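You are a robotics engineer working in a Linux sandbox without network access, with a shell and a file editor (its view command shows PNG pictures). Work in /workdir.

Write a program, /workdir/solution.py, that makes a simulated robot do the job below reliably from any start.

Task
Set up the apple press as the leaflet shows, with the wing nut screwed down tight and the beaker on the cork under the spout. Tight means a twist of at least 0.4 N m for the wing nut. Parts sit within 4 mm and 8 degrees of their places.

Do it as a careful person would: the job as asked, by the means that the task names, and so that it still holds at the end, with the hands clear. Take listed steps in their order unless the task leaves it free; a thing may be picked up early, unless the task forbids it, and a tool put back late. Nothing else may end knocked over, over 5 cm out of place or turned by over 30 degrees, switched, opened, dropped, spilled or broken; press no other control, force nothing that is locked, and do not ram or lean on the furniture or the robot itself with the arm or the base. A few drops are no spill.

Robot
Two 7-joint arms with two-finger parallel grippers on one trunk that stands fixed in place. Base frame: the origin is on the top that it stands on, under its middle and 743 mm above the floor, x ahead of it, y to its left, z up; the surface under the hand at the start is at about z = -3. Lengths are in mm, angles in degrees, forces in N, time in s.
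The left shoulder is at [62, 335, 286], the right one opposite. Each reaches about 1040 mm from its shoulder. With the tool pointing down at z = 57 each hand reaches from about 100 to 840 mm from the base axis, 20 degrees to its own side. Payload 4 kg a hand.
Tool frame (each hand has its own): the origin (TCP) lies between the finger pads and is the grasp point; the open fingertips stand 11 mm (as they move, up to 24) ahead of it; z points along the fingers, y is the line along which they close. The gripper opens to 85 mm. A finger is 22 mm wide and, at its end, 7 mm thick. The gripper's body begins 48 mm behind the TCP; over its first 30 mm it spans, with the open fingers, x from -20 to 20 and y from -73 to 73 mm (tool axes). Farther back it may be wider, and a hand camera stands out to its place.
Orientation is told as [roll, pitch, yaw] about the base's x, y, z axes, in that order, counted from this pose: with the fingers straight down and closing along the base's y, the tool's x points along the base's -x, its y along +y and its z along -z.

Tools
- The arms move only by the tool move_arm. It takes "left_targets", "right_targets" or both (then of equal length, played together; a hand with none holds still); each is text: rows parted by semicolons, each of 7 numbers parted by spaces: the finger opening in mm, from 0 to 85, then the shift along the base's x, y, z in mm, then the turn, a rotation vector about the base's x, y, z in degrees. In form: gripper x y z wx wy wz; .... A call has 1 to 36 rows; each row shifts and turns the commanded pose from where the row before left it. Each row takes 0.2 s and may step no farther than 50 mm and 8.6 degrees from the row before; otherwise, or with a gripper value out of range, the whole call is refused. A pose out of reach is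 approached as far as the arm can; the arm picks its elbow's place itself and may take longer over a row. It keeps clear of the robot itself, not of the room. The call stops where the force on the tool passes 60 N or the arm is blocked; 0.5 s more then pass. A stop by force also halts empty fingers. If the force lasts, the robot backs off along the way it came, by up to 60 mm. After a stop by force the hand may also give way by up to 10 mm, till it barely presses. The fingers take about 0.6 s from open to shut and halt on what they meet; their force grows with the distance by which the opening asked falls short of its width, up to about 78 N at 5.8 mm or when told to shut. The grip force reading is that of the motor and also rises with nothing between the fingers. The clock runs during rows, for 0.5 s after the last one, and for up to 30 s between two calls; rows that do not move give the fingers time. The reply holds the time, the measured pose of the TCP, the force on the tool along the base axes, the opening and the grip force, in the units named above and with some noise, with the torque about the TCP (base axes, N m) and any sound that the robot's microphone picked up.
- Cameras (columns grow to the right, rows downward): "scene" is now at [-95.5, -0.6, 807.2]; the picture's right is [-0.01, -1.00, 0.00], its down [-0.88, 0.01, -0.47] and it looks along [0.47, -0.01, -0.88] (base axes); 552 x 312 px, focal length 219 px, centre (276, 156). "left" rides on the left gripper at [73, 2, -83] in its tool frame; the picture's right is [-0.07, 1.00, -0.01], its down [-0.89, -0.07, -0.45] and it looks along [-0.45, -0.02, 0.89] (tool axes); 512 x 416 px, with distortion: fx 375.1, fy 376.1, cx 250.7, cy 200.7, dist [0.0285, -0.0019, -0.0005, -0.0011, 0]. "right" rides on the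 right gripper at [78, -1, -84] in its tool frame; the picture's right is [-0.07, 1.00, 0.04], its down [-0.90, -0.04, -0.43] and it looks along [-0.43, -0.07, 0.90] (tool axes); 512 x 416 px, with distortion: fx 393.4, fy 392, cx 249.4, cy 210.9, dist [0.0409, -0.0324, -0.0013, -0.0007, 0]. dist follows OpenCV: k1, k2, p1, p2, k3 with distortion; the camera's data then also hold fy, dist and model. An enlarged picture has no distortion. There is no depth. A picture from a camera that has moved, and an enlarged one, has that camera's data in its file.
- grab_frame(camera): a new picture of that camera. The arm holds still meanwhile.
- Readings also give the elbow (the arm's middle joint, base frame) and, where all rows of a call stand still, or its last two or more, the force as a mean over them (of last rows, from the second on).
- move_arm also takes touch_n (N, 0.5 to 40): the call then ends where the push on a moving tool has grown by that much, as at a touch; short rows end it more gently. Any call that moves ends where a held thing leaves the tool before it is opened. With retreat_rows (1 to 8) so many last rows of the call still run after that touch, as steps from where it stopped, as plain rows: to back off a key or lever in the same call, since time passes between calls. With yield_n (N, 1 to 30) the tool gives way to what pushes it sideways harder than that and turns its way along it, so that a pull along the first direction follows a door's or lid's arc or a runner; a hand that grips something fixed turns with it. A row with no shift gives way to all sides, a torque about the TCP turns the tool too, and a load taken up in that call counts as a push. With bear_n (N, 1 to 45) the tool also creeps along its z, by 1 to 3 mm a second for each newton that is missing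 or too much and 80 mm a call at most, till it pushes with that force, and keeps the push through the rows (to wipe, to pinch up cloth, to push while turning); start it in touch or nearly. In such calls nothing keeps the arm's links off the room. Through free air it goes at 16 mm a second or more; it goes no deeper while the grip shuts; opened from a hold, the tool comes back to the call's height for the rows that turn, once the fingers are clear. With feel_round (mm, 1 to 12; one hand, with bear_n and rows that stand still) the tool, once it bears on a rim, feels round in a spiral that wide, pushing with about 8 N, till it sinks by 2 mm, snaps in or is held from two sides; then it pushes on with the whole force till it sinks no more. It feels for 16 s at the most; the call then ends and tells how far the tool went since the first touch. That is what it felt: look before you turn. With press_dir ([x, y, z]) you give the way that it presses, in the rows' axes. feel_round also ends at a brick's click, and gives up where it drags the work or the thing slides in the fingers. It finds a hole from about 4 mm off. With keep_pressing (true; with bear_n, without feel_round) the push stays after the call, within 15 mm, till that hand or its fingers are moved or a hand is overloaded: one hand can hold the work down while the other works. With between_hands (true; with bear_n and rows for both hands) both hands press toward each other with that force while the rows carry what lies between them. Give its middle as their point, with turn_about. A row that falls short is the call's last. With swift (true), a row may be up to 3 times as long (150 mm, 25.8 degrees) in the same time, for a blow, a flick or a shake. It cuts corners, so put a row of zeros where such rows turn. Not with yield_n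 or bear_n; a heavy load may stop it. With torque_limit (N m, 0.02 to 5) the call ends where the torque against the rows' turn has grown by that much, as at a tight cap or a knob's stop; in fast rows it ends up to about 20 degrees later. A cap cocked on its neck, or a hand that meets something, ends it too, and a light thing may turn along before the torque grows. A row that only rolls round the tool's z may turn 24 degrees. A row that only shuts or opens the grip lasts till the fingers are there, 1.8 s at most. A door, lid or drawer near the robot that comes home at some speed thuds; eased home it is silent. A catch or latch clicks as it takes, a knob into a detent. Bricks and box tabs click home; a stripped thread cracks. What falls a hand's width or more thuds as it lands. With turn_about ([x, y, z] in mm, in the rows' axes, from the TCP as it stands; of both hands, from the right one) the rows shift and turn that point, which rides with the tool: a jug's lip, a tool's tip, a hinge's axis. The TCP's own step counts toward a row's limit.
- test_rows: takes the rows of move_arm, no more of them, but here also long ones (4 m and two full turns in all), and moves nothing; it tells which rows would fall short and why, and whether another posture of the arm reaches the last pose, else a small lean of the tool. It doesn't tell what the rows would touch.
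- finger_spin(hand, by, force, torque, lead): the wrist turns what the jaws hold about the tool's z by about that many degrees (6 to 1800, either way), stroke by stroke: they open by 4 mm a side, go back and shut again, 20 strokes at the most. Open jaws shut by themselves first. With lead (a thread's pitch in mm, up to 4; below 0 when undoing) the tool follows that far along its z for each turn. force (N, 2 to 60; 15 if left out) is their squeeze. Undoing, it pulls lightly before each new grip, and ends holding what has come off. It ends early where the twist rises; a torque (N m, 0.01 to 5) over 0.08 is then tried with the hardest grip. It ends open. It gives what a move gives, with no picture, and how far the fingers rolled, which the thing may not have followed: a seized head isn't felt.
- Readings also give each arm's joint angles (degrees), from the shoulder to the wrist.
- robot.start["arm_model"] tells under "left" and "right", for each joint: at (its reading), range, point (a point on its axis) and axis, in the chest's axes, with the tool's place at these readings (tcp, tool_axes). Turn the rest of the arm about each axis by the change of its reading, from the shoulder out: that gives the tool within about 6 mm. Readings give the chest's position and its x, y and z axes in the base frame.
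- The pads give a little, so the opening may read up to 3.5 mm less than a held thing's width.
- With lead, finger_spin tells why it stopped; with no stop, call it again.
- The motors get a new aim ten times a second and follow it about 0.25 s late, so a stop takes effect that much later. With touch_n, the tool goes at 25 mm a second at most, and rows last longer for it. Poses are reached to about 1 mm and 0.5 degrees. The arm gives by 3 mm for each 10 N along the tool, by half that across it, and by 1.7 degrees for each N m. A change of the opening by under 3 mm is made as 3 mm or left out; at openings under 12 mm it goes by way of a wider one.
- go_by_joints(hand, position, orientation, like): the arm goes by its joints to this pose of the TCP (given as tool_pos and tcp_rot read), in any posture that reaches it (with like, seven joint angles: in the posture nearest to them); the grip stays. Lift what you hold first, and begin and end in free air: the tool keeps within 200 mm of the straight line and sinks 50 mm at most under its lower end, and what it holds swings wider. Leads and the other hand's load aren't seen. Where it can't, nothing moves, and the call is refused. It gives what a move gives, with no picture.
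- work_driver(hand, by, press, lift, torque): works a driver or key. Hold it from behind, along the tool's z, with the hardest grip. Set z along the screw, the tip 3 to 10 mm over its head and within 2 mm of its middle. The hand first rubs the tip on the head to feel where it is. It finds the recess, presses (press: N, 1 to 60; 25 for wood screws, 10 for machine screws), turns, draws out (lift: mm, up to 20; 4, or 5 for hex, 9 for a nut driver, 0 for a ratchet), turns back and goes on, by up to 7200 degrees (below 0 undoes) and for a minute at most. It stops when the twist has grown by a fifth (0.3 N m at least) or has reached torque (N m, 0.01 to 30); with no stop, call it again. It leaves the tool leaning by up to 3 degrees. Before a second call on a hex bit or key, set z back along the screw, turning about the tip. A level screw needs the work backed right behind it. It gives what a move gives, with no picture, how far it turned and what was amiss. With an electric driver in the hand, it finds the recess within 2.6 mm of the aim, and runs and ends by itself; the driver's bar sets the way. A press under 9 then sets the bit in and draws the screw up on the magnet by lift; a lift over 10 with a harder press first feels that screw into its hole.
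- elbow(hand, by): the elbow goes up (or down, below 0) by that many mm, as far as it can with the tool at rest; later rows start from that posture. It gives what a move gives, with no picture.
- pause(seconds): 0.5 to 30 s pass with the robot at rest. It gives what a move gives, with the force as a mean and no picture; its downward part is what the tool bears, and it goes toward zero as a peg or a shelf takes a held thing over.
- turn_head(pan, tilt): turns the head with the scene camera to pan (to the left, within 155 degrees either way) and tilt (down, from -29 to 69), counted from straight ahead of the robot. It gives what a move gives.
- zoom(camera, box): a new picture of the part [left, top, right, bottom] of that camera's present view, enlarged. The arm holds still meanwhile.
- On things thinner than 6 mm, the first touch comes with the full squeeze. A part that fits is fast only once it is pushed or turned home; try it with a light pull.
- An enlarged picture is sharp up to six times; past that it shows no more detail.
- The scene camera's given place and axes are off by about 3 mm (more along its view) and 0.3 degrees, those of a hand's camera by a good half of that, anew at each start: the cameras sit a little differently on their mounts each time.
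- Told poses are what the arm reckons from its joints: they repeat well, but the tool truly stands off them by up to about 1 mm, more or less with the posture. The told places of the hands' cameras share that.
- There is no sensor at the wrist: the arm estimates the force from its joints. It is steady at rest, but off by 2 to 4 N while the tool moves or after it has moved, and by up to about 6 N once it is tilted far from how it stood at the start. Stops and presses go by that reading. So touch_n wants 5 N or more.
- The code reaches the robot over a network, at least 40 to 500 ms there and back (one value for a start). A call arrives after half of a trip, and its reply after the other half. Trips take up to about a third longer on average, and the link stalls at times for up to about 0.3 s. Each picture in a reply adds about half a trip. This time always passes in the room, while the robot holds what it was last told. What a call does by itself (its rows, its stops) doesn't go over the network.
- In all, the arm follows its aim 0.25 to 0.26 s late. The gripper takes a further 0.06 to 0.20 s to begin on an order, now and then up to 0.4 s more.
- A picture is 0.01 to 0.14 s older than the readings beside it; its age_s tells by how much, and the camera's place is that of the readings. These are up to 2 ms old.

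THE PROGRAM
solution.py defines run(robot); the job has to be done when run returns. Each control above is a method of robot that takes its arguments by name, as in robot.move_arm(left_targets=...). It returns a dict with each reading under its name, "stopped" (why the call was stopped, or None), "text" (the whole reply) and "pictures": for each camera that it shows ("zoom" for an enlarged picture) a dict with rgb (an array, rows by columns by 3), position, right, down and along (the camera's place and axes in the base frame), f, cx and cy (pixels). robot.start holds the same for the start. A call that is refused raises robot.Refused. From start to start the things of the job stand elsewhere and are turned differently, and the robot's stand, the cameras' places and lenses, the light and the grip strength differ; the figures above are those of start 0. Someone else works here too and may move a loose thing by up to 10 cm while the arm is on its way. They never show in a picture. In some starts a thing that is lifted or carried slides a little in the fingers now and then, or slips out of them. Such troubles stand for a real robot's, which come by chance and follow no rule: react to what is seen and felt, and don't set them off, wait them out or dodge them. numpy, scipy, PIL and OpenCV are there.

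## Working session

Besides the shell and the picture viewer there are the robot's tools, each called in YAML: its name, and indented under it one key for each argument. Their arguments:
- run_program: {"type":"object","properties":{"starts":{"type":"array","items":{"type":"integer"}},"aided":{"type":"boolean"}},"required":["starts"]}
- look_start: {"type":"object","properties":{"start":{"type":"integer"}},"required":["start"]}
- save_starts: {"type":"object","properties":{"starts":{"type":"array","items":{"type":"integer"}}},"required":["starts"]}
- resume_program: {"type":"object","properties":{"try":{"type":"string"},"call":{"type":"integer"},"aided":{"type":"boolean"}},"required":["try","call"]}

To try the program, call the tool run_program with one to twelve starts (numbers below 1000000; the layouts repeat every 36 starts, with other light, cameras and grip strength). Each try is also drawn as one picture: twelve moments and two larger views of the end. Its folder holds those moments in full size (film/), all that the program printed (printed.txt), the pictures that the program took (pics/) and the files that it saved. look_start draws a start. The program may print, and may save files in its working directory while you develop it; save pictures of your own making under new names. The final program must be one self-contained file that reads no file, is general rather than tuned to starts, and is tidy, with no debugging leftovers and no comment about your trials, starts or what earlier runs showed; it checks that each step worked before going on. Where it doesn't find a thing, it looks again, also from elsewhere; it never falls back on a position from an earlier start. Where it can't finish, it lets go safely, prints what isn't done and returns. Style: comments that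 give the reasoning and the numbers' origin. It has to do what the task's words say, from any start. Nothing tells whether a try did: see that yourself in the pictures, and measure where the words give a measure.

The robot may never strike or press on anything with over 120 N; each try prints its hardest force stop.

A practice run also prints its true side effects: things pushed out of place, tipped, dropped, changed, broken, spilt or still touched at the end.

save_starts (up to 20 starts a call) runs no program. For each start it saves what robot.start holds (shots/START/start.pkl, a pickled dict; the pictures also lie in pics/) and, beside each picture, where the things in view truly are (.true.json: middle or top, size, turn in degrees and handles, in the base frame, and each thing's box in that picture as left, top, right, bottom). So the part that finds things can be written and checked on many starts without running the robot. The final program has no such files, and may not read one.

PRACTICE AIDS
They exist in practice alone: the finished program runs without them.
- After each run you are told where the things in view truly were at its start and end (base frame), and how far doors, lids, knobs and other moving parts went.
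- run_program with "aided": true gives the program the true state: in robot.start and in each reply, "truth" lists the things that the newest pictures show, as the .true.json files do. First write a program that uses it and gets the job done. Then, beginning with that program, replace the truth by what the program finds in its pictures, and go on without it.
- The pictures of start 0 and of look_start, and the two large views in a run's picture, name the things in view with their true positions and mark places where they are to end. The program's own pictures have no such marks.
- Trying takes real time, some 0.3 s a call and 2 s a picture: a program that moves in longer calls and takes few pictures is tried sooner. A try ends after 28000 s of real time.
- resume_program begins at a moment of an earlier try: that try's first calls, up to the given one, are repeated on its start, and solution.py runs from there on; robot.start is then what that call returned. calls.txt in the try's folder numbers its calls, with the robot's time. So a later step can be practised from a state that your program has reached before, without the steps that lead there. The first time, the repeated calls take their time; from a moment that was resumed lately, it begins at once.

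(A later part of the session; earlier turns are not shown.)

run_program:
  starts: [380,381,382,383,384,385,386,387,388,389,390,392]

```text
start 380: the program ran to its end; ended at 877 s after 389 calls; force stops 0; side effects: none; picture: runs/041_start380/film.png
truly, at the start (base frame, mm): drain board middle [414.0, 80.0, 10.0], turned 62.0 degrees; press basket middle [448.0, 279.0, 32.0], turned -87.0 degrees; half-moon plate middle [279.0, 489.0, 11.0], turned -160.0 degrees; half-moon plate middle [338.0, 265.0, 11.0], turned -70.0 degrees; notched block middle [375.0, -35.0, 9.0], turned -135.0 degrees; notched block middle [26.0, -160.0, 9.0], turned -12.0 degrees; notched block middle [176.0, -412.0, 9.0], turned 172.0 degrees; notched block middle [401.0, -103.0, 9.0], turned -152.0 degrees; pressure plate middle [185.0, 233.0, 9.0], turned -84.0 degrees; enamel beaker middle [232.0, -315.0, 24.0], turned 96.0 degrees; wing nut middle [275.0, -396.0, 11.0], turned 87.0 degrees
truly, at the end (base frame, mm): drain board middle [250.0, 8.0, 86.0], turned 41.0 degrees; press basket middle [252.0, 8.0, 116.0], turned -89.0 degrees; half-moon plate middle [226.0, 6.0, 145.0], turned 95.0 degrees; half-moon plate middle [275.0, 10.0, 145.0], turned -85.0 degrees; notched block middle [252.0, -15.0, 162.0], turned -175.0 degrees; notched block middle [228.0, 6.0, 176.0], turned 95.0 degrees; notched block middle [249.0, 31.0, 162.0], turned -175.0 degrees; pressure plate middle [250.0, 8.0, 195.0], turned -84.0 degrees; enamel beaker middle [260.0, -102.0, 37.0], turned 16.0 degrees; wing nut middle [250.0, 8.0, 215.0], turned -92.0 degrees

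start 381: the program ran to its end; ended at 940 s after 375 calls; force stops 0; side effects: none; picture: runs/041_start381/film.png
truly, at the start (base frame, mm): drain board middle [539.0, 80.0, 11.0], turned -153.0 degrees; press basket middle [177.0, 133.0, 36.0], turned -65.0 degrees; half-moon plate middle [351.0, 169.0, 12.0], turned 155.0 degrees; half-moon plate middle [291.0, 318.0, 12.0], turned -66.0 degrees; notched block middle [421.0, -217.0, 10.0], turned -75.0 degrees; notched block middle [336.0, -529.0, 10.0], turned -88.0 degrees; notched block middle [348.0, -364.0, 10.0], turned -93.0 degrees; notched block middle [473.0, -387.0, 10.0], turned 153.0 degrees; pressure plate middle [458.0, 381.0, 10.0], turned -69.0 degrees; enamel beaker middle [331.0, -238.0, 27.0], turned -19.0 degrees; wing nut middle [213.0, -256.0, 12.0], turned 41.0 degrees; press leaflet middle [640.0, -313.0, 127.0], turned -93.0 degrees
truly, at the end (base frame, mm): drain board middle [304.0, -25.0, 96.0], turned 167.0 degrees; press basket middle [305.0, -25.0, 129.0], turned -64.0 degrees; half-moon plate middle [331.0, -27.0, 161.0], turned -94.0 degrees; half-moon plate middle [276.0, -23.0, 161.0], turned 86.0 degrees; notched block middle [302.0, -48.0, 179.0], turned -5.0 degrees; notched block middle [279.0, -22.0, 195.0], turned -94.0 degrees; notched block middle [305.0, 1.0, 179.0], turned -5.0 degrees; pressure plate middle [303.0, -25.0, 216.0], turned -147.0 degrees; enamel beaker middle [295.0, -145.0, 41.0], turned -99.0 degrees; wing nut middle [303.0, -25.0, 239.0], turned -65.0 degrees; press leaflet middle [640.0, -313.0, 127.0], turned -93.0 degrees

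start 382: the program ran to its end; ended at 802 s after 361 calls; force stops 0; side effects: none; picture: runs/041_start382/film.png
truly, at the start (base frame, mm): drain board middle [582.0, 205.0, 2.0], turned 163.0 degrees; press basket middle [349.0, 219.0, 27.0], turned -1.0 degrees; half-moon plate middle [475.0, 372.0, 3.0], turned 155.0 degrees; half-moon plate middle [475.0, 545.0, 3.0], turned -11.0 degrees; notched block middle [499.0, -26.0, 1.0], turned 92.0 degrees; notched block middle [301.0, -435.0, 1.0], turned 155.0 degrees; notched block middle [409.0, -134.0, 1.0], turned -111.0 degrees; notched block middle [228.0, -191.0, 1.0], turned -10.0 degrees; pressure plate middle [274.0, 366.0, 1.0], turned 134.0 degrees; enamel beaker middle [80.0, -187.0, 18.0], turned 48.0 degrees; wing nut middle [417.0, -257.0, 3.0], turned -84.0 degrees; press leaflet middle [657.0, -226.0, 130.0], turned -83.0 degrees
truly, at the end (base frame, mm): drain board middle [302.0, 54.0, 88.0], turned 140.0 degrees; press basket middle [303.0, 56.0, 122.0], turned 1.0 degrees; half-moon plate middle [274.0, 54.0, 154.0], turned 93.0 degrees; half-moon plate middle [330.0, 56.0, 154.0], turned -86.0 degrees; notched block middle [304.0, 30.0, 173.0], turned 3.0 degrees; notched block middle [277.0, 54.0, 189.0], turned 94.0 degrees; notched block middle [301.0, 79.0, 173.0], turned 3.0 degrees; notched block middle [327.0, 56.0, 189.0], turned 93.0 degrees; pressure plate middle [301.0, 54.0, 210.0], turned 153.0 degrees; enamel beaker middle [309.0, -70.0, 33.0], turned -32.0 degrees; wing nut middle [302.0, 54.0, 233.0], turned 167.0 degrees

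start 383: the program ran to its end; ended at 912 s after 393 calls; force stops 0; side effects: none; picture: runs/041_start383/film.png
truly, at the start (base frame, mm): drain board middle [502.0, 299.0, 3.0], turned -131.0 degrees; press basket middle [268.0, 366.0, 28.0], turned 148.0 degrees; half-moon plate middle [418.0, -212.0, 4.0], turned 66.0 degrees; half-moon plate middle [334.0, 523.0, 4.0], turned 144.0 degrees; notched block middle [99.0, -180.0, 2.0], turned -41.0 degrees; notched block middle [429.0, -41.0, 2.0], turned -148.0 degrees; notched block middle [194.0, -2.0, 2.0], turned -58.0 degrees; notched block middle [309.0, -174.0, 2.0], turned 62.0 degrees; enamel beaker middle [335.0, -51.0, 19.0], turned -75.0 degrees; wing nut middle [447.0, 560.0, 4.0], turned 53.0 degrees; press leaflet middle [670.0, -49.0, 116.0], turned -88.0 degrees
truly, at the end (base frame, mm): drain board middle [319.0, 193.0, 88.0], turned -152.0 degrees; press basket middle [317.0, 193.0, 121.0], turned -155.0 degrees; half-moon plate middle [346.0, 193.0, 153.0], turned -88.0 degrees; half-moon plate middle [290.0, 192.0, 153.0], turned 91.0 degrees; notched block middle [295.0, 193.0, 187.0], turned 91.0 degrees; pressure plate middle [320.0, 192.0, 208.0], turned -15.0 degrees; enamel beaker middle [322.0, 70.0, 33.0], turned -22.0 degrees; wing nut middle [319.0, 193.0, 230.0], turned 22.0 degrees

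start 384: the program ran to its end; ended at 832 s after 380 calls; force stops 0; side effects: none; picture: runs/041_start384/film.png
truly, at the start (base frame, mm): drain board middle [515.0, 107.0, 7.0], turned -31.0 degrees; press basket middle [262.0, 274.0, 32.0], turned -41.0 degrees; half-moon plate middle [407.0, 438.0, 8.0], turned -33.0 degrees; half-moon plate middle [445.0, 299.0, 8.0], turned -84.0 degrees; notched block middle [25.0, -190.0, 6.0], turned -9.0 degrees; notched block middle [101.0, -90.0, 6.0], turned 60.0 degrees; notched block middle [273.0, -160.0, 6.0], turned 46.0 degrees; notched block middle [426.0, -142.0, 6.0], turned -40.0 degrees; pressure plate middle [281.0, 491.0, 6.0], turned -14.0 degrees; enamel beaker middle [175.0, -372.0, 23.0], turned -138.0 degrees; wing nut middle [175.0, -19.0, 8.0], turned 14.0 degrees
truly, at the end (base frame, mm): drain board middle [324.0, 84.0, 93.0], turned -70.0 degrees; press basket middle [325.0, 84.0, 127.0], turned -42.0 degrees; half-moon plate middle [296.0, 87.0, 159.0], turned 86.0 degrees; half-moon plate middle [353.0, 83.0, 159.0], turned -95.0 degrees; notched block middle [348.0, 82.0, 194.0], turned 86.0 degrees; notched block middle [298.0, 86.0, 195.0], turned 85.0 degrees; notched block middle [326.0, 109.0, 178.0], turned -4.0 degrees; notched block middle [322.0, 58.0, 178.0], turned -4.0 degrees; pressure plate middle [323.0, 83.0, 215.0], turned -33.0 degrees; enamel beaker middle [315.0, -39.0, 38.0], turned 142.0 degrees; wing nut middle [323.0, 83.0, 238.0], turned -168.0 degrees

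start 385: the program ran to its end; ended at 993 s after 474 calls; force stops 0; side effects: none; picture: runs/041_start385/film.png
truly, at the start (base frame, mm): drain board middle [587.0, 145.0, 7.0], turned 175.0 degrees; press basket middle [227.0, 219.0, 30.0], turned -160.0 degrees; half-moon plate middle [381.0, -134.0, 8.0], turned -154.0 degrees; half-moon plate middle [553.0, 399.0, 8.0], turned 126.0 degrees; notched block middle [479.0, -21.0, 6.0], turned -161.0 degrees; notched block middle [34.0, -120.0, 6.0], turned -70.0 degrees; notched block middle [187.0, -205.0, 6.0], turned 5.0 degrees; notched block middle [423.0, -289.0, 6.0], turned -41.0 degrees; pressure plate middle [407.0, 520.0, 6.0], turned -139.0 degrees; enamel beaker middle [295.0, -274.0, 21.0], turned 39.0 degrees; wing nut middle [188.0, 352.0, 8.0], turned 47.0 degrees; press leaflet middle [619.0, -317.0, 129.0], turned -89.0 degrees
truly, at the end (base frame, mm): drain board middle [301.0, 50.0, 84.0], turned 131.0 degrees; press basket middle [302.0, 51.0, 114.0], turned -112.0 degrees; half-moon plate middle [276.0, 52.0, 143.0], turned 88.0 degrees; notched block middle [277.0, 50.0, 175.0], turned -92.0 degrees; pressure plate middle [299.0, 49.0, 194.0], turned 112.0 degrees; enamel beaker middle [296.0, -65.0, 34.0], turned -61.0 degrees; wing nut middle [300.0, 50.0, 214.0], turned 24.0 degrees

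start 386: the program ran to its end; ended at 1018 s after 401 calls; force stops 0; side effects: none; picture: runs/041_start386/film.png
truly, at the start (base frame, mm): drain board middle [206.0, -28.0, 4.0], turned -56.0 degrees; press basket middle [481.0, -224.0, 26.0], turned 180.0 degrees; half-moon plate middle [130.0, 158.0, 5.0], turned -58.0 degrees; half-moon plate middle [624.0, -78.0, 5.0], turned -39.0 degrees; notched block middle [317.0, -563.0, 3.0], turned 142.0 degrees; notched block middle [241.0, -629.0, 3.0], turned 28.0 degrees; notched block middle [101.0, -222.0, 3.0], turned 87.0 degrees; notched block middle [351.0, -409.0, 3.0], turned -18.0 degrees; pressure plate middle [446.0, 151.0, 3.0], turned 97.0 degrees; enamel beaker middle [258.0, -413.0, 18.0], turned 91.0 degrees; wing nut middle [175.0, -436.0, 5.0], turned 80.0 degrees; press leaflet middle [462.0, -664.0, 124.0], turned -94.0 degrees
truly, at the end (base frame, mm): drain board middle [314.0, -203.0, 81.0], turned 1.0 degrees; press basket middle [315.0, -204.0, 111.0], turned 175.0 degrees; half-moon plate middle [289.0, -201.0, 141.0], turned 83.0 degrees; half-moon plate middle [339.0, -208.0, 141.0], turned -97.0 degrees; notched block middle [335.0, -207.0, 173.0], turned -97.0 degrees; notched block middle [291.0, -202.0, 173.0], turned 83.0 degrees; notched block middle [318.0, -182.0, 158.0], turned -7.0 degrees; notched block middle [311.0, -227.0, 158.0], turned -7.0 degrees; pressure plate middle [313.0, -204.0, 191.0], turned 57.0 degrees; enamel beaker middle [301.0, -316.0, 31.0], turned 51.0 degrees; wing nut middle [313.0, -204.0, 212.0], turned -13.0 degrees; press leaflet middle [462.0, -664.0, 124.0], turned -94.0 degrees

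start 387: the program ran to its end; ended at 818 s after 367 calls; force stops 0; side effects: none; picture: runs/041_start387/film.png
truly, at the start (base frame, mm): drain board middle [484.0, 191.0, 6.0], turned 87.0 degrees; press basket middle [301.0, 156.0, 31.0], turned 156.0 degrees; half-moon plate middle [205.0, 301.0, 7.0], turned 166.0 degrees; half-moon plate middle [428.0, 489.0, 7.0], turned 35.0 degrees; notched block middle [468.0, -446.0, 4.0], turned 121.0 degrees; notched block middle [371.0, -317.0, 4.0], turned 32.0 degrees; notched block middle [476.0, -184.0, 4.0], turned -98.0 degrees; notched block middle [181.0, -48.0, 4.0], turned 89.0 degrees; pressure plate middle [407.0, 331.0, 4.0], turned 152.0 degrees; enamel beaker middle [479.0, -336.0, 22.0], turned 50.0 degrees; wing nut middle [389.0, -438.0, 7.0], turned 104.0 degrees; press leaflet middle [685.0, -250.0, 122.0], turned -90.0 degrees
truly, at the end (base frame, mm): drain board middle [334.0, -23.0, 93.0], turned 28.0 degrees; press basket middle [334.0, -22.0, 127.0], turned 159.0 degrees; half-moon plate middle [363.0, -22.0, 160.0], turned -88.0 degrees; half-moon plate middle [305.0, -24.0, 160.0], turned 92.0 degrees; notched block middle [359.0, -22.0, 196.0], turned 92.0 degrees; notched block middle [308.0, -24.0, 196.0], turned 92.0 degrees; notched block middle [334.0, -49.0, 179.0], turned 2.0 degrees; notched block middle [334.0, 2.0, 179.0], turned -178.0 degrees; pressure plate middle [333.0, -24.0, 217.0], turned 72.0 degrees; enamel beaker middle [338.0, -150.0, 36.0], turned 50.0 degrees; wing nut middle [333.0, -24.0, 241.0], turned -8.0 degrees

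start 388: the program ran to its end; ended at 957 s after 438 calls; force stops 0; side effects: none; picture: runs/041_start388/film.png
truly, at the start (base frame, mm): drain board middle [508.0, 144.0, 5.0], turned 48.0 degrees; press basket middle [175.0, 153.0, 28.0], turned 109.0 degrees; half-moon plate middle [186.0, 300.0, 6.0], turned 92.0 degrees; half-moon plate middle [297.0, 224.0, 6.0], turned -90.0 degrees; notched block middle [327.0, -321.0, 4.0], turned 78.0 degrees; notched block middle [471.0, -250.0, 4.0], turned 56.0 degrees; notched block middle [308.0, -409.0, 4.0], turned -142.0 degrees; notched block middle [177.0, -432.0, 4.0], turned 6.0 degrees; pressure plate middle [460.0, 405.0, 4.0], turned 160.0 degrees; enamel beaker middle [447.0, -57.0, 19.0], turned -55.0 degrees; wing nut middle [448.0, -372.0, 6.0], turned -125.0 degrees; press leaflet middle [660.0, -295.0, 121.0], turned -85.0 degrees
truly, at the end (base frame, mm): drain board middle [318.0, -9.0, 83.0], turned 28.0 degrees; press basket middle [319.0, -10.0, 113.0], turned 105.0 degrees; half-moon plate middle [293.0, -8.0, 143.0], turned 88.0 degrees; notched block middle [295.0, -7.0, 175.0], turned -91.0 degrees; pressure plate middle [317.0, -9.0, 194.0], turned 101.0 degrees; enamel beaker middle [315.0, -121.0, 33.0], turned -130.0 degrees; wing nut middle [317.0, -9.0, 215.0], turned 143.0 degrees

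start 389: the program ran to its end; ended at 822 s after 359 calls; force stops 0; side effects: none; picture: runs/041_start389/film.png
truly, at the start (base frame, mm): drain board middle [488.0, 337.0, 11.0], turned -13.0 degrees; press basket middle [397.0, 518.0, 37.0], turned -67.0 degrees; half-moon plate middle [614.0, 607.0, 12.0], turned -140.0 degrees; notched block middle [314.0, 67.0, 10.0], turned 92.0 degrees; notched block middle [232.0, -141.0, 10.0], turned -173.0 degrees; notched block middle [202.0, -7.0, 10.0], turned 120.0 degrees; pressure plate middle [271.0, 834.0, 10.0], turned -151.0 degrees; enamel beaker middle [484.0, 123.0, 27.0], turned 148.0 degrees; wing nut middle [143.0, 102.0, 12.0], turned 10.0 degrees; press leaflet middle [654.0, -35.0, 143.0], turned -92.0 degrees
truly, at the end (base frame, mm): drain board middle [323.0, 332.0, 99.0], turned -12.0 degrees; press basket middle [323.0, 332.0, 134.0], turned -66.0 degrees; half-moon plate middle [293.0, 331.0, 167.0], turned 90.0 degrees; half-moon plate middle [351.0, 332.0, 167.0], turned -90.0 degrees; notched block middle [323.0, 356.0, 186.0], turned 1.0 degrees; notched block middle [322.0, 306.0, 186.0], turned -180.0 degrees; notched block middle [296.0, 331.0, 203.0], turned -89.0 degrees; notched block middle [348.0, 331.0, 203.0], turned 90.0 degrees; pressure plate middle [323.0, 332.0, 224.0], turned 149.0 degrees; enamel beaker middle [321.0, 205.0, 43.0], turned 168.0 degrees; wing nut middle [322.0, 331.0, 248.0], turned 25.0 degrees

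start 390: the program ran to its end; ended at 789 s after 364 calls; force stops 0; side effects: none; picture: runs/041_start390/film.png
truly, at the start (base frame, mm): drain board middle [493.0, 132.0, 1.0], turned 149.0 degrees; press basket middle [129.0, 14.0, 24.0], turned 90.0 degrees; half-moon plate middle [317.0, 181.0, 2.0], turned -134.0 degrees; half-moon plate middle [314.0, -476.0, 2.0], turned -82.0 degrees; notched block middle [55.0, -191.0, 0.0], turned 33.0 degrees; notched block middle [341.0, -251.0, 0.0], turned -111.0 degrees; notched block middle [417.0, -89.0, 0.0], turned 9.0 degrees; notched block middle [156.0, -276.0, 0.0], turned -16.0 degrees; pressure plate middle [409.0, 441.0, 0.0], turned 125.0 degrees; enamel beaker middle [468.0, -16.0, 15.0], turned -158.0 degrees; wing nut middle [311.0, 439.0, 2.0], turned -42.0 degrees; press leaflet middle [645.0, -258.0, 129.0], turned -93.0 degrees
truly, at the end (base frame, mm): drain board middle [290.0, 11.0, 80.0], turned 129.0 degrees; press basket middle [288.0, 11.0, 111.0], turned 95.0 degrees; half-moon plate middle [315.0, 10.0, 140.0], turned -91.0 degrees; half-moon plate middle [264.0, 11.0, 140.0], turned 89.0 degrees; notched block middle [291.0, 34.0, 158.0], turned -1.0 degrees; notched block middle [290.0, -12.0, 158.0], turned -1.0 degrees; notched block middle [316.0, 10.0, 173.0], turned -91.0 degrees; notched block middle [269.0, 11.0, 173.0], turned -91.0 degrees; pressure plate middle [291.0, 11.0, 192.0], turned 25.0 degrees; enamel beaker middle [290.0, -105.0, 29.0], turned -159.0 degrees; wing nut middle [291.0, 11.0, 214.0], turned -61.0 degrees; press leaflet middle [645.0, -258.0, 129.0], turned -93.0 degrees

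start 392: the program ran to its end; ended at 817 s after 397 calls; force stops 0; side effects: none; picture: runs/041_start392/film.png
truly, at the start (base frame, mm): drain board middle [454.0, 70.0, 2.0], turned -130.0 degrees; press basket middle [163.0, 164.0, 25.0], turned -166.0 degrees; half-moon plate middle [501.0, 213.0, 3.0], turned -115.0 degrees; half-moon plate middle [251.0, -440.0, 3.0], turned 171.0 degrees; notched block middle [423.0, -99.0, 1.0], turned 63.0 degrees; notched block middle [105.0, -218.0, 1.0], turned -162.0 degrees; notched block middle [379.0, -336.0, 1.0], turned 172.0 degrees; notched block middle [390.0, -487.0, 1.0], turned 100.0 degrees; pressure plate middle [351.0, 362.0, 1.0], turned -34.0 degrees; enamel beaker middle [313.0, -522.0, 17.0], turned -50.0 degrees; wing nut middle [180.0, 334.0, 3.0], turned 27.0 degrees
truly, at the end (base frame, mm): drain board middle [273.0, -62.0, 82.0], turned 169.0 degrees; press basket middle [274.0, -62.0, 113.0], turned -169.0 degrees; half-moon plate middle [247.0, -62.0, 143.0], turned 87.0 degrees; half-moon plate middle [300.0, -65.0, 143.0], turned -93.0 degrees; notched block middle [275.0, -39.0, 160.0], turned 177.0 degrees; notched block middle [274.0, -86.0, 160.0], turned 177.0 degrees; notched block middle [249.0, -61.0, 176.0], turned 87.0 degrees; pressure plate middle [272.0, -63.0, 195.0], turned -35.0 degrees; enamel beaker middle [268.0, -178.0, 30.0], turned -90.0 degrees; wing nut middle [272.0, -62.0, 217.0], turned 108.0 degrees
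```

```bash
cd /workdir/dev; python3 sm.py 041; for r in 385 390; do grep "^>press" ../runs/041_start$r/say.txt | cut -c1-50; grep "^>insp\|^>lineup" ../runs/041_start$r/say.txt | sed -e 's/ x .*//' -e 's/|.*//' -e 's/  */ /g'| tr '\n' ';'; echo; done
```

```text
start380 DONE calls 389 t 877 grip 76 ['tight z 219.3'] 
   88 the half-moon is not where it was. 
start381 DONE calls 375 t 940 grip 89 ['tight z 221.0'] 
   103 the half-moon does not seem to sit right. slide@127 hal 7mm/11dL 
start382 DONE calls 361 t 802 grip 46 ['tight z 220.9'] slide@68 bas 3mm/1dL 
start383 DONE calls 393 t 912 grip 57 ['tight z 220.2'] slide@68 bas 5mm/0dL 
   359 the beaker is not where it was. 
start384 DONE calls 379 t 832 grip 84 ['tight z 220.6'] 
   37 the left arm was stopped: stopped in row 12 (left hand): the held thing left the tool. 
start385 DONE calls 474 t 992 grip 96 ['tight z 221.0'] 
   108 the basket does not go down to its place. slide@113 bas 3mm/5d slide@147 bas 4mm/4dL 
   303 the left arm did not get there: stopped (left hand): the held thing left the tool. 
start386 DONE calls 401 t 1018 grip 75 ['tight z 220.4'] slide@265 win 7mm/7d 
start387 DONE calls 367 t 818 grip 73 ['tight z 220.6']  
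start388 DONE calls 438 t 957 grip 80 ['tight z 221.1'] 
   201 the block is not where it was. 
start389 DONE calls 359 t 821 grip 63 ['tight z 220.7'] slide@98 hal 4mm/4d 
start390 DONE calls 364 t 789 grip 45 ['tight z 220.7']  
start392 DONE calls 397 t 817 grip 78 ['tight z 219.1']  
>press [299.7  48.3  -2.8] -92.1 0.936 true [1] he
>inspect [0.9 0.8 0.1] ;>inspect [ 2.2 1.9 -0.5] ;>lineup [-2. 2.9];>inspect [ 1.9 2. -0.7] ;>lineup [ 1.8 -2.4];>inspect [ 1.6 1.1 -0.8] ;>lineup [-1.5 0. ];>inspect [ 1.1 -0.2 -0.5] ;>lineup [ 2.6 -0. ];>inspect [ 1.1 0. -0.1] ;>lineup [ 1.1 -0. ];>inspect [ 0.2 1.2 -0.3] ;>lineup [0.5 0. ];>inspect [-0.7 0.2 -0.1] ;>inspect [-0.6 0.5 0.4] ;>inspect [-0.6 0.3 0.3] ;>inspect [-0. -0.2 0.6] ;>inspect [ 0.2 0.9 -0.4] ;>inspect [ 0.5 -1.9 0.4] ;
>press [291.2  11.   -9.7] -91.4 0.964 true [1] he
>inspect [0.7 0.3 0.2] ;>inspect [-2.1 -0.3 -0.3] ;>lineup [ 0.1 -2.9];>inspect [-1.9 -0.3 -0.7] ;>lineup [-0.6 1.7];>inspect [ 0.1 -1.6 -1.1] ;>lineup [ 1.4 -0. ];>inspect [-0. 0.7 -0.1] ;>lineup [-1.3 -0. ];>inspect [-0.5 0.3 -0.7] ;>lineup [-0.7 0. ];>inspect [ 1.1 -0.2 0. ] ;>lineup [0.2 0. ];>inspect [ 1.1 -0.4 -0.5] ;>inspect [ 0.2 -0.1 -0.1] ;>inspect [ 0.5 -0.7 -0.8] ;>inspect [ 1.6 -1.3 0.3] ;
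```

```bash
cd /workdir/dev; cat build.sh; ./build.sh; wc /workdir/solution.py; awk 'length>100' /workdir/solution.py | wc -l; grep -n -i -E "debug|truth|open\(|pickle|imwrite|savez|print\(" /workdir/solution.py; python3 -m pyflakes /workdir/solution.py 2>&1 | head
```

```text
#!/bin/bash
cd /workdir/dev; cat src/[0-9]*.py "$@" > ../solution.py; python3 -m py_compile ../solution.py; rm -rf ../__pycache__
  2674  16784 136407 /workdir/solution.py
0
2630:                print(f"Trying again, as {trouble}.")
2663:        print(f"Not done: {'; '.join(left)}." if left else "The press is set up.")
2671:        print(f"Giving up, as {trouble}.")
python3.13: No module named pyflakes
```

```bash
cd /workdir; sed -n 1,80p solution.py
```

```text
"""Sets up the apple press as its leaflet shows.

The order is: drain board, basket, two half-moons, two layers of two blocks, pressure plate,
wing nut (screwed down tight), and last the beaker, which goes on the cork under the spout.

The cameras give no depth, so everything is measured by laying models of the kit over the
pictures. The press comes first: it gives the kit's size, the table's height and each part's
seat. Then each part is measured again just before the fingers close, in the fingers, and
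after they have let go. Anything amiss raises Trouble; the hands then get clear, look for the
part anew and make another plan.

The file reads from the bottom up: run() and Job are the steps, Hands the handling of one part,
Eyes the looking, Planner and Room the choice of grasps and ways, and Arm the robot's calls.
"""

import collections
import contextlib
import copy
import functools
import itertools
import operator

import cv2
import numpy as np
from scipy import ndimage, signal
from scipy.sparse.csgraph import dijkstra
from scipy.spatial.distance import cdist
from scipy.spatial.transform import Rotation

# --------------------------------------------------------------------------------------
# Geometry. Lengths are in mm, angles in degrees; a pose is a 4 x 4 matrix.
# --------------------------------------------------------------------------------------

UP = np.array([0.0, 0.0, 1.0])
SCORE = operator.itemgetter(0)   # sorts tuples that begin with one
GRAZE = 0.05   # a line of sight may graze a solid this deep, so that no edge hides itself


def shift(x=0.0, y=0.0, z=0.0):
    pose = np.eye(4)
    pose[:3, 3] = x, y, z
    return pose


def turn(x=0.0, y=0.0, z=0.0):
    """The pose that turns by this rotation vector."""
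    pose = np.eye(4)
    pose[:3, :3] = cv2.Rodrigues(np.radians([x, y, z]))[0]
    return pose


def inverse(pose):
    return np.linalg.inv(pose)


def apply(pose, points):
    return np.asarray(points, float) @ pose[:3, :3].T + pose[:3, 3]


def norm(vectors):
    return np.sqrt(np.sum(np.square(vectors), axis=-1))


def wrap(angle, period=360):
    return (angle + period / 2) % period - period / 2


def yaw_of(pose):
    return np.degrees(np.arctan2(pose[1, 0], pose[0, 0]))


def tilt_of(pose):
    return np.degrees(np.arccos(np.clip(pose[2, 2], -1, 1)))


def step_between(a, b):
    """The shift and the rotation vector, in base axes, that lead from pose a to pose b."""
    spin = Rotation.from_matrix(b[:3, :3] @ a[:3, :3].T).as_rotvec(degrees=True)
    return b[:3, 3] - a[:3, 3], spin
```

```bash
cd /workdir; sed -n 2380,2674p solution.py
```

```text
        arm.grip(max(arm.width, arm.grasp.width) + RELEASE)
        team, arm.team = arm.team, [arm]
        for each in team:
            each.way_out = [self.free_air(each.aim, -each.aim[:3, 2], 89)]
        for each in team:
            each.back_out()

    def inspect(self, views, part, screens):
        """How a part lies that should lie so, or None if it is not to be seen there."""
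        def fitted(guess):
            model, spin = floating(guess), 2 if part.has_heading else 1e-3
            best = fit(views, [(model, screens)], (2, 2, 1.5, 1.5, 1.5, spin))
            return model(best.x, None), best

        seen, result = sliding(fitted, part, 0.04)
        return seen if result.support > 0.5 else None

    def find_wings(self, arm, nut):
        """Measures how high the nut sits on the spindle, and where its wings point."""
        view, screens = self.look(arm, around(nut, 35)), [self.press]
        found = [settle([view], nut.at(nut.pose @ turn(z=yaw)), screens, 3, 4)
                 for yaw in range(0, 180, 12)]
        nut.pose = max(found, key=lambda each: each[1].support)[0].pose


def sliding(fitted, part, margin=0.1):
    """What fitted() makes of the part, unless it gets clearly more support from a slid one.

    Most edges still fit if a block has slid along itself, or a half-moon round its own rim.
    """
    seen, result = fitted(part)
    if part.kind in ("half-moon", "block") and result.support + margin < 0.95:
        slides = [shift(step) if part.kind == "block" else turn(z=step)
                  for step in (-30, -20, -10, 10, 20, 30)]
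        slid, other = max((fitted(part.at(part.pose @ slide)) for slide in slides),
                          key=lambda each: each[1].support)
        if other.support > result.support + margin:
            return slid, other
    return seen, result


def in_place(part, seat):
    """Within the task's 4 mm and 8 degrees, with a margin for the camera's error."""
    move, angle = part.centre - part.at(seat).centre, tilt_of(part.pose)
    if part.kind in THREADED:   # the spindle centres these better than the camera can tell
        move[:2] /= 2
    elif part.kind == "beaker":   # its place is less sure, so far from the spindle
        move[:2] *= 1.4
    else:
        angle = norm(step_between(seat, nearest_twin(part, seat))[1])
    return norm(move) < 3.3 and angle < 5


def ring(radius, count):
    return [radius * turn(z=yaw)[:2, 0] for yaw in np.arange(count) * 360 / count]


# --------------------------------------------------------------------------------------
# The job.
# --------------------------------------------------------------------------------------

# The nut slips over the spindle's tip to NUT_START, where its thread (M12) takes hold.
NUT_START, NUT_HOME, PITCH = 232, 220, 1.75
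# The twist, in N m, that is aimed at: twice what is asked, as its reading is off by up to 0.2.
TIGHT = 0.9

# The leaflet's steps: a part and its seats (x, y, z, yaw) in the press's frame. Each height
# is the sum of the parts below, less 4 mm for each layer of notches.
LEAFLET = [("drain board", [(0, 0, TRAY_FLOOR, 0)]),
           ("basket", [(0, 0, 90, 0)]),
           ("half-moon", [(0, 0, 144, 0), (0, 0, 144, 180)]),
           ("block", [(24, 0, 164, 90), (-24, 0, 164, 90)]),
           ("block", [(0, 24, 180, 0), (0, -24, 180, 0)]),
           ("pressure plate", [(0, 0, 200, 0)]),
           ("wing nut", [(0, 0, NUT_START, 0)]),
           ("beaker", [(CORK_X, 0, CORK_TOP, 0)])]
PATIENCE = 12   # setbacks at one step


class Job(Hands):
    """The leaflet's steps, each tried again till it is seen to be done."""

    def __init__(self, robot):
        super().__init__(robot)
        self.tight = False
        # A refused call, or a picture too blank to be fitted, is a setback like any other.
        self.mishaps = Trouble, robot.Refused, ValueError, IndexError, cv2.error

    def seat(self, x, y, z, yaw):
        return self.press.pose @ shift(*np.multiply((x, y, z), self.press.scale)) @ turn(z=yaw)

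    def empty_seats(self):
        """The leaflet's steps that are still to do, each as a kind and its seats."""
        steps = [(kind, [self.seat(*place) for place in places]) for kind, places in LEAFLET]
        steps = [(kind, [seat for seat in seats
                         if not any(np.array_equal(seat, part.seat) for part in self.fitted)])
                 for kind, seats in steps]
        return [step for step in steps if step[1]]

    def accept(self, part, seats):
        """Counts a part as fitted if it sits in one of the seats; tells whether it does."""
        for seat in seats:
            if in_place(part, seat):
                part.seat, part.pose = seat, nearest_twin(part, seat)
                self.fitted.append(part)
        return part in self.fitted

    def fetch(self, kind, seats):
        """Picks up a part of this kind so that it can go to one of the seats; returns the arm."""
        plans = [self.pair] * (kind == "basket" and self.setbacks < PATIENCE / 2) + [self.choose]
        for plan, _ in itertools.product(plans, range(3)):
            parts = sorted((part for part in self.loose if part.kind == kind),
                           key=lambda part: norm((part.centre - self.press.pose[:3, 3])[:2]))
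            # A part that lies amiss on the press comes first, as it is in the others' way.
            parts = [part for part in parts if part.foot[2] > self.table + 50] or parts
            for part in parts:
                lines = plan(part, seats)
                if lines:
                    return self.take(part, lines)
            for part in parts:
                lines, places = self.passing(part, seats) if tilt_of(part.pose) > 45 else ([], None)
                if lines:
                    arm = self.hand_over(self.take(part, lines), places)
                    if places is seats:
                        return arm
                    self.loose.append(self.set_down(arm))
                    break
                # Out of a corner, a part is first brought to a free spot.
                lines, spot = self.relay(part, seats, plan)
                if lines:
                    self.loose.append(self.put(self.take(part, lines), [spot], fitting=False))
                    break
        if any(self.dislodge(part) for part in parts if part in self.loose):
            raise Trouble(f"the {kind} had to be moved out of a corner")
        raise Trouble(f"no {kind} was found within reach")

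    def fit_part(self, kind, seats):
        self.search([kind], 12, seats)
        for part in self.loose:
            if part.kind == kind and self.accept(part, seats):   # it fell into its place
                return self.loose.remove(part)
        arm = self.fetch(kind, seats)
        wanted = self.put(arm, seats, fitting=True)
        part = self.inspect([self.look(arm, around(wanted, 15))], wanted, self.things)
        if not (part and self.accept(part, seats)):
            self.gone.append(part or wanted)
            raise Trouble(f"the {kind} does not seem to sit right")

    def recheck(self):
        """Whatever went wrong may have knocked the uppermost half-moons or blocks aside."""
        covered = [thing for part in self.fitted for thing in self.under(part.at(part.seat))]
        parts = [part for part in self.fitted if part not in covered and part.kind not in THREADED]
        if parts:
            points = np.vstack([around(part, 15) for part in parts])
            views = self.views_round(points.mean(axis=0), points, 270, (25, 40))
            for part in parts if views else ():
                self.fitted.remove(part)
                seen = self.inspect(views, part.at(part.seat), self.things)
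                if not (seen and self.accept(seen, [part.seat])):
                    self.gone.append(seen or part)

    def twist(self, arm, start):
        """Turns the gripped nut by half a turn, or till it is tight; tells whether it is."""
        def turned(angle):
            return stepped(start, -PITCH * angle / 360 * UP, -angle * UP)

        angle = 0
        while arm.move(turned(90 + angle / 2), turned(180), torque_limit=TIGHT / 2):
            # A stop lets the twist off, so it is taken up again in small steps and read at rest.
            angle = wrap(yaw_of(turned(90)) - yaw_of(arm.aim)) + 90
            for _ in range(10):
                angle = min(angle + 3, 180)
                arm.move(turned(angle))
                if arm.read("wrist_torque")[2] > TIGHT:
                    return True
                if angle == 180:
                    return False
        return False

    def tighten(self, nut):
        """Screws the nut down in half turns; between them the fingers go back over the wings."""
        line = self.screwing(nut)
        if self.setbacks:
            self.approach(line)
            self.find_wings(line.arm, nut)
            line = self.screwing(nut)
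        arm, grasp, home = line.arm, line.grasp, self.seat(0, 0, NUT_HOME, 0)[2, 3]
        self.approach(line)
        self.reach_for(nut, line)
        start = arm.aim
        # It takes 14 strokes, and more where the pads slip on the hub till they meet the wings.
        for _ in range(24):
            arm.grip(0)
            tight = self.twist(arm, start)
            sunk = np.clip(nut.pose[2, 3] - home, 0, PITCH / 2)
            nut.pose = stepped(nut.pose, -sunk * UP, step_between(start, arm.aim)[1])
            start = stepped(start, -sunk * UP)
            arm.grip(grasp.wide)
            if tight:
                break
            # The wings end 19 mm above the fingertips.
            arm.move(*(stepped(start, 25 * UP, -angle * UP) for angle in (180, 90, 0)))
            if arm.move(start, pace=5, touch_n=TOUCH):
                raise Trouble("the fingers met a wing of the nut")
        arm.back_out()
        self.find_wings(arm, nut)
        # A nut that has jammed at the thread's start feels tight too, but stands higher.
        if not tight or nut.pose[2, 3] > home + (NUT_START - NUT_HOME) / 2:
            raise Trouble("the wing nut has not come down tight")
        self.tight = True

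    def recover(self):
        """After a setback: both hands back in free air, and empty."""
        for arm in self.arms:
            if arm.held and len(arm.team) > 1:   # the hand that still has the basket keeps it
                basket = arm.held.at(arm.pose @ arm.held.pose)
                (other, keeper), arm.team = sorted(arm.team, key=lambda each: each.width), [arm]
                keeper.held = basket.at(inverse(keeper.pose) @ basket.pose)
                keeper.way_out = [pose @ inverse(arm.aim) @ keeper.aim for pose in arm.way_out]
                self.let_go(other)
            arm.team = [arm]
        for arm in self.arms:
            if arm.held:
                arm.grip(0)
                if arm.width < 2:
                    self.gone.append(arm.held.at(arm.pose @ arm.held.pose))
                    arm.held = None
            if not arm.held and not arm.opening:
                arm.grip(arm.grasp.wide)
            arm.back_out()
        for arm in self.arms:
            if arm.held:   # it may not lie as it is thought to, so it is looked for anew
                self.gone.append(self.set_down(arm))

    def advance(self):
        """Does the next step of the leaflet."""
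        if self.setbacks:
            self.recheck()
        nut = next((part for part in self.fitted if part.kind == "wing nut"), None)
        if nut and not self.tight:
            self.tighten(nut)
        else:
            self.fit_part(*self.empty_seats()[0])

    def persist(self, step, *arguments):
        for self.setbacks in range(PATIENCE):
            try:
                self.recover()
                return step(*arguments)
            except self.mishaps as trouble:
                print(f"Trying again, as {trouble}.")
        raise Trouble("a step failed too often")

    def assemble(self):
        for _ in range(2 * sum(KIT.values())):   # a part may have to be fitted again
            if self.empty_seats():
                self.persist(self.advance)

    def work(self):
        for arm in self.arms:
            self.persist(self.calibrate, arm)
        self.persist(self.get_bearings)
        self.persist(self.search, KIT, 5)
        self.assemble()

    def stand_back(self):
        """Ends with empty hands, clear of the press."""
        with contextlib.suppress(*self.mishaps):
            self.recover()
        for arm in self.arms:
            with contextlib.suppress(*self.mishaps):
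                if arm.held:   # with no free spot in reach, it is lowered on to what is below
                    depth = arm.held.at(arm.pose @ arm.held.pose).foot[2] - self.table
                    arm.move(stepped(arm.aim, -depth * UP), pace=5, touch_n=TOUCH)
                    self.let_go(arm)
                if self.press:
                    self.make_way(arm, self.press.balls)

    def report(self):
        fitted = collections.Counter(part.kind for part in self.fitted)
        left = [f"{count} x {kind} not in place"
                for kind, count in (collections.Counter(KIT) - fitted).items()]
        left += [] if self.tight else ["the wing nut is not tight"]
        print(f"Not done: {'; '.join(left)}." if left else "The press is set up.")


def run(robot):
    job = Job(robot)
    try:
        job.work()
    except Trouble as trouble:
        print(f"Giving up, as {trouble}.")
    finally:
        job.stand_back()
        job.report()
```

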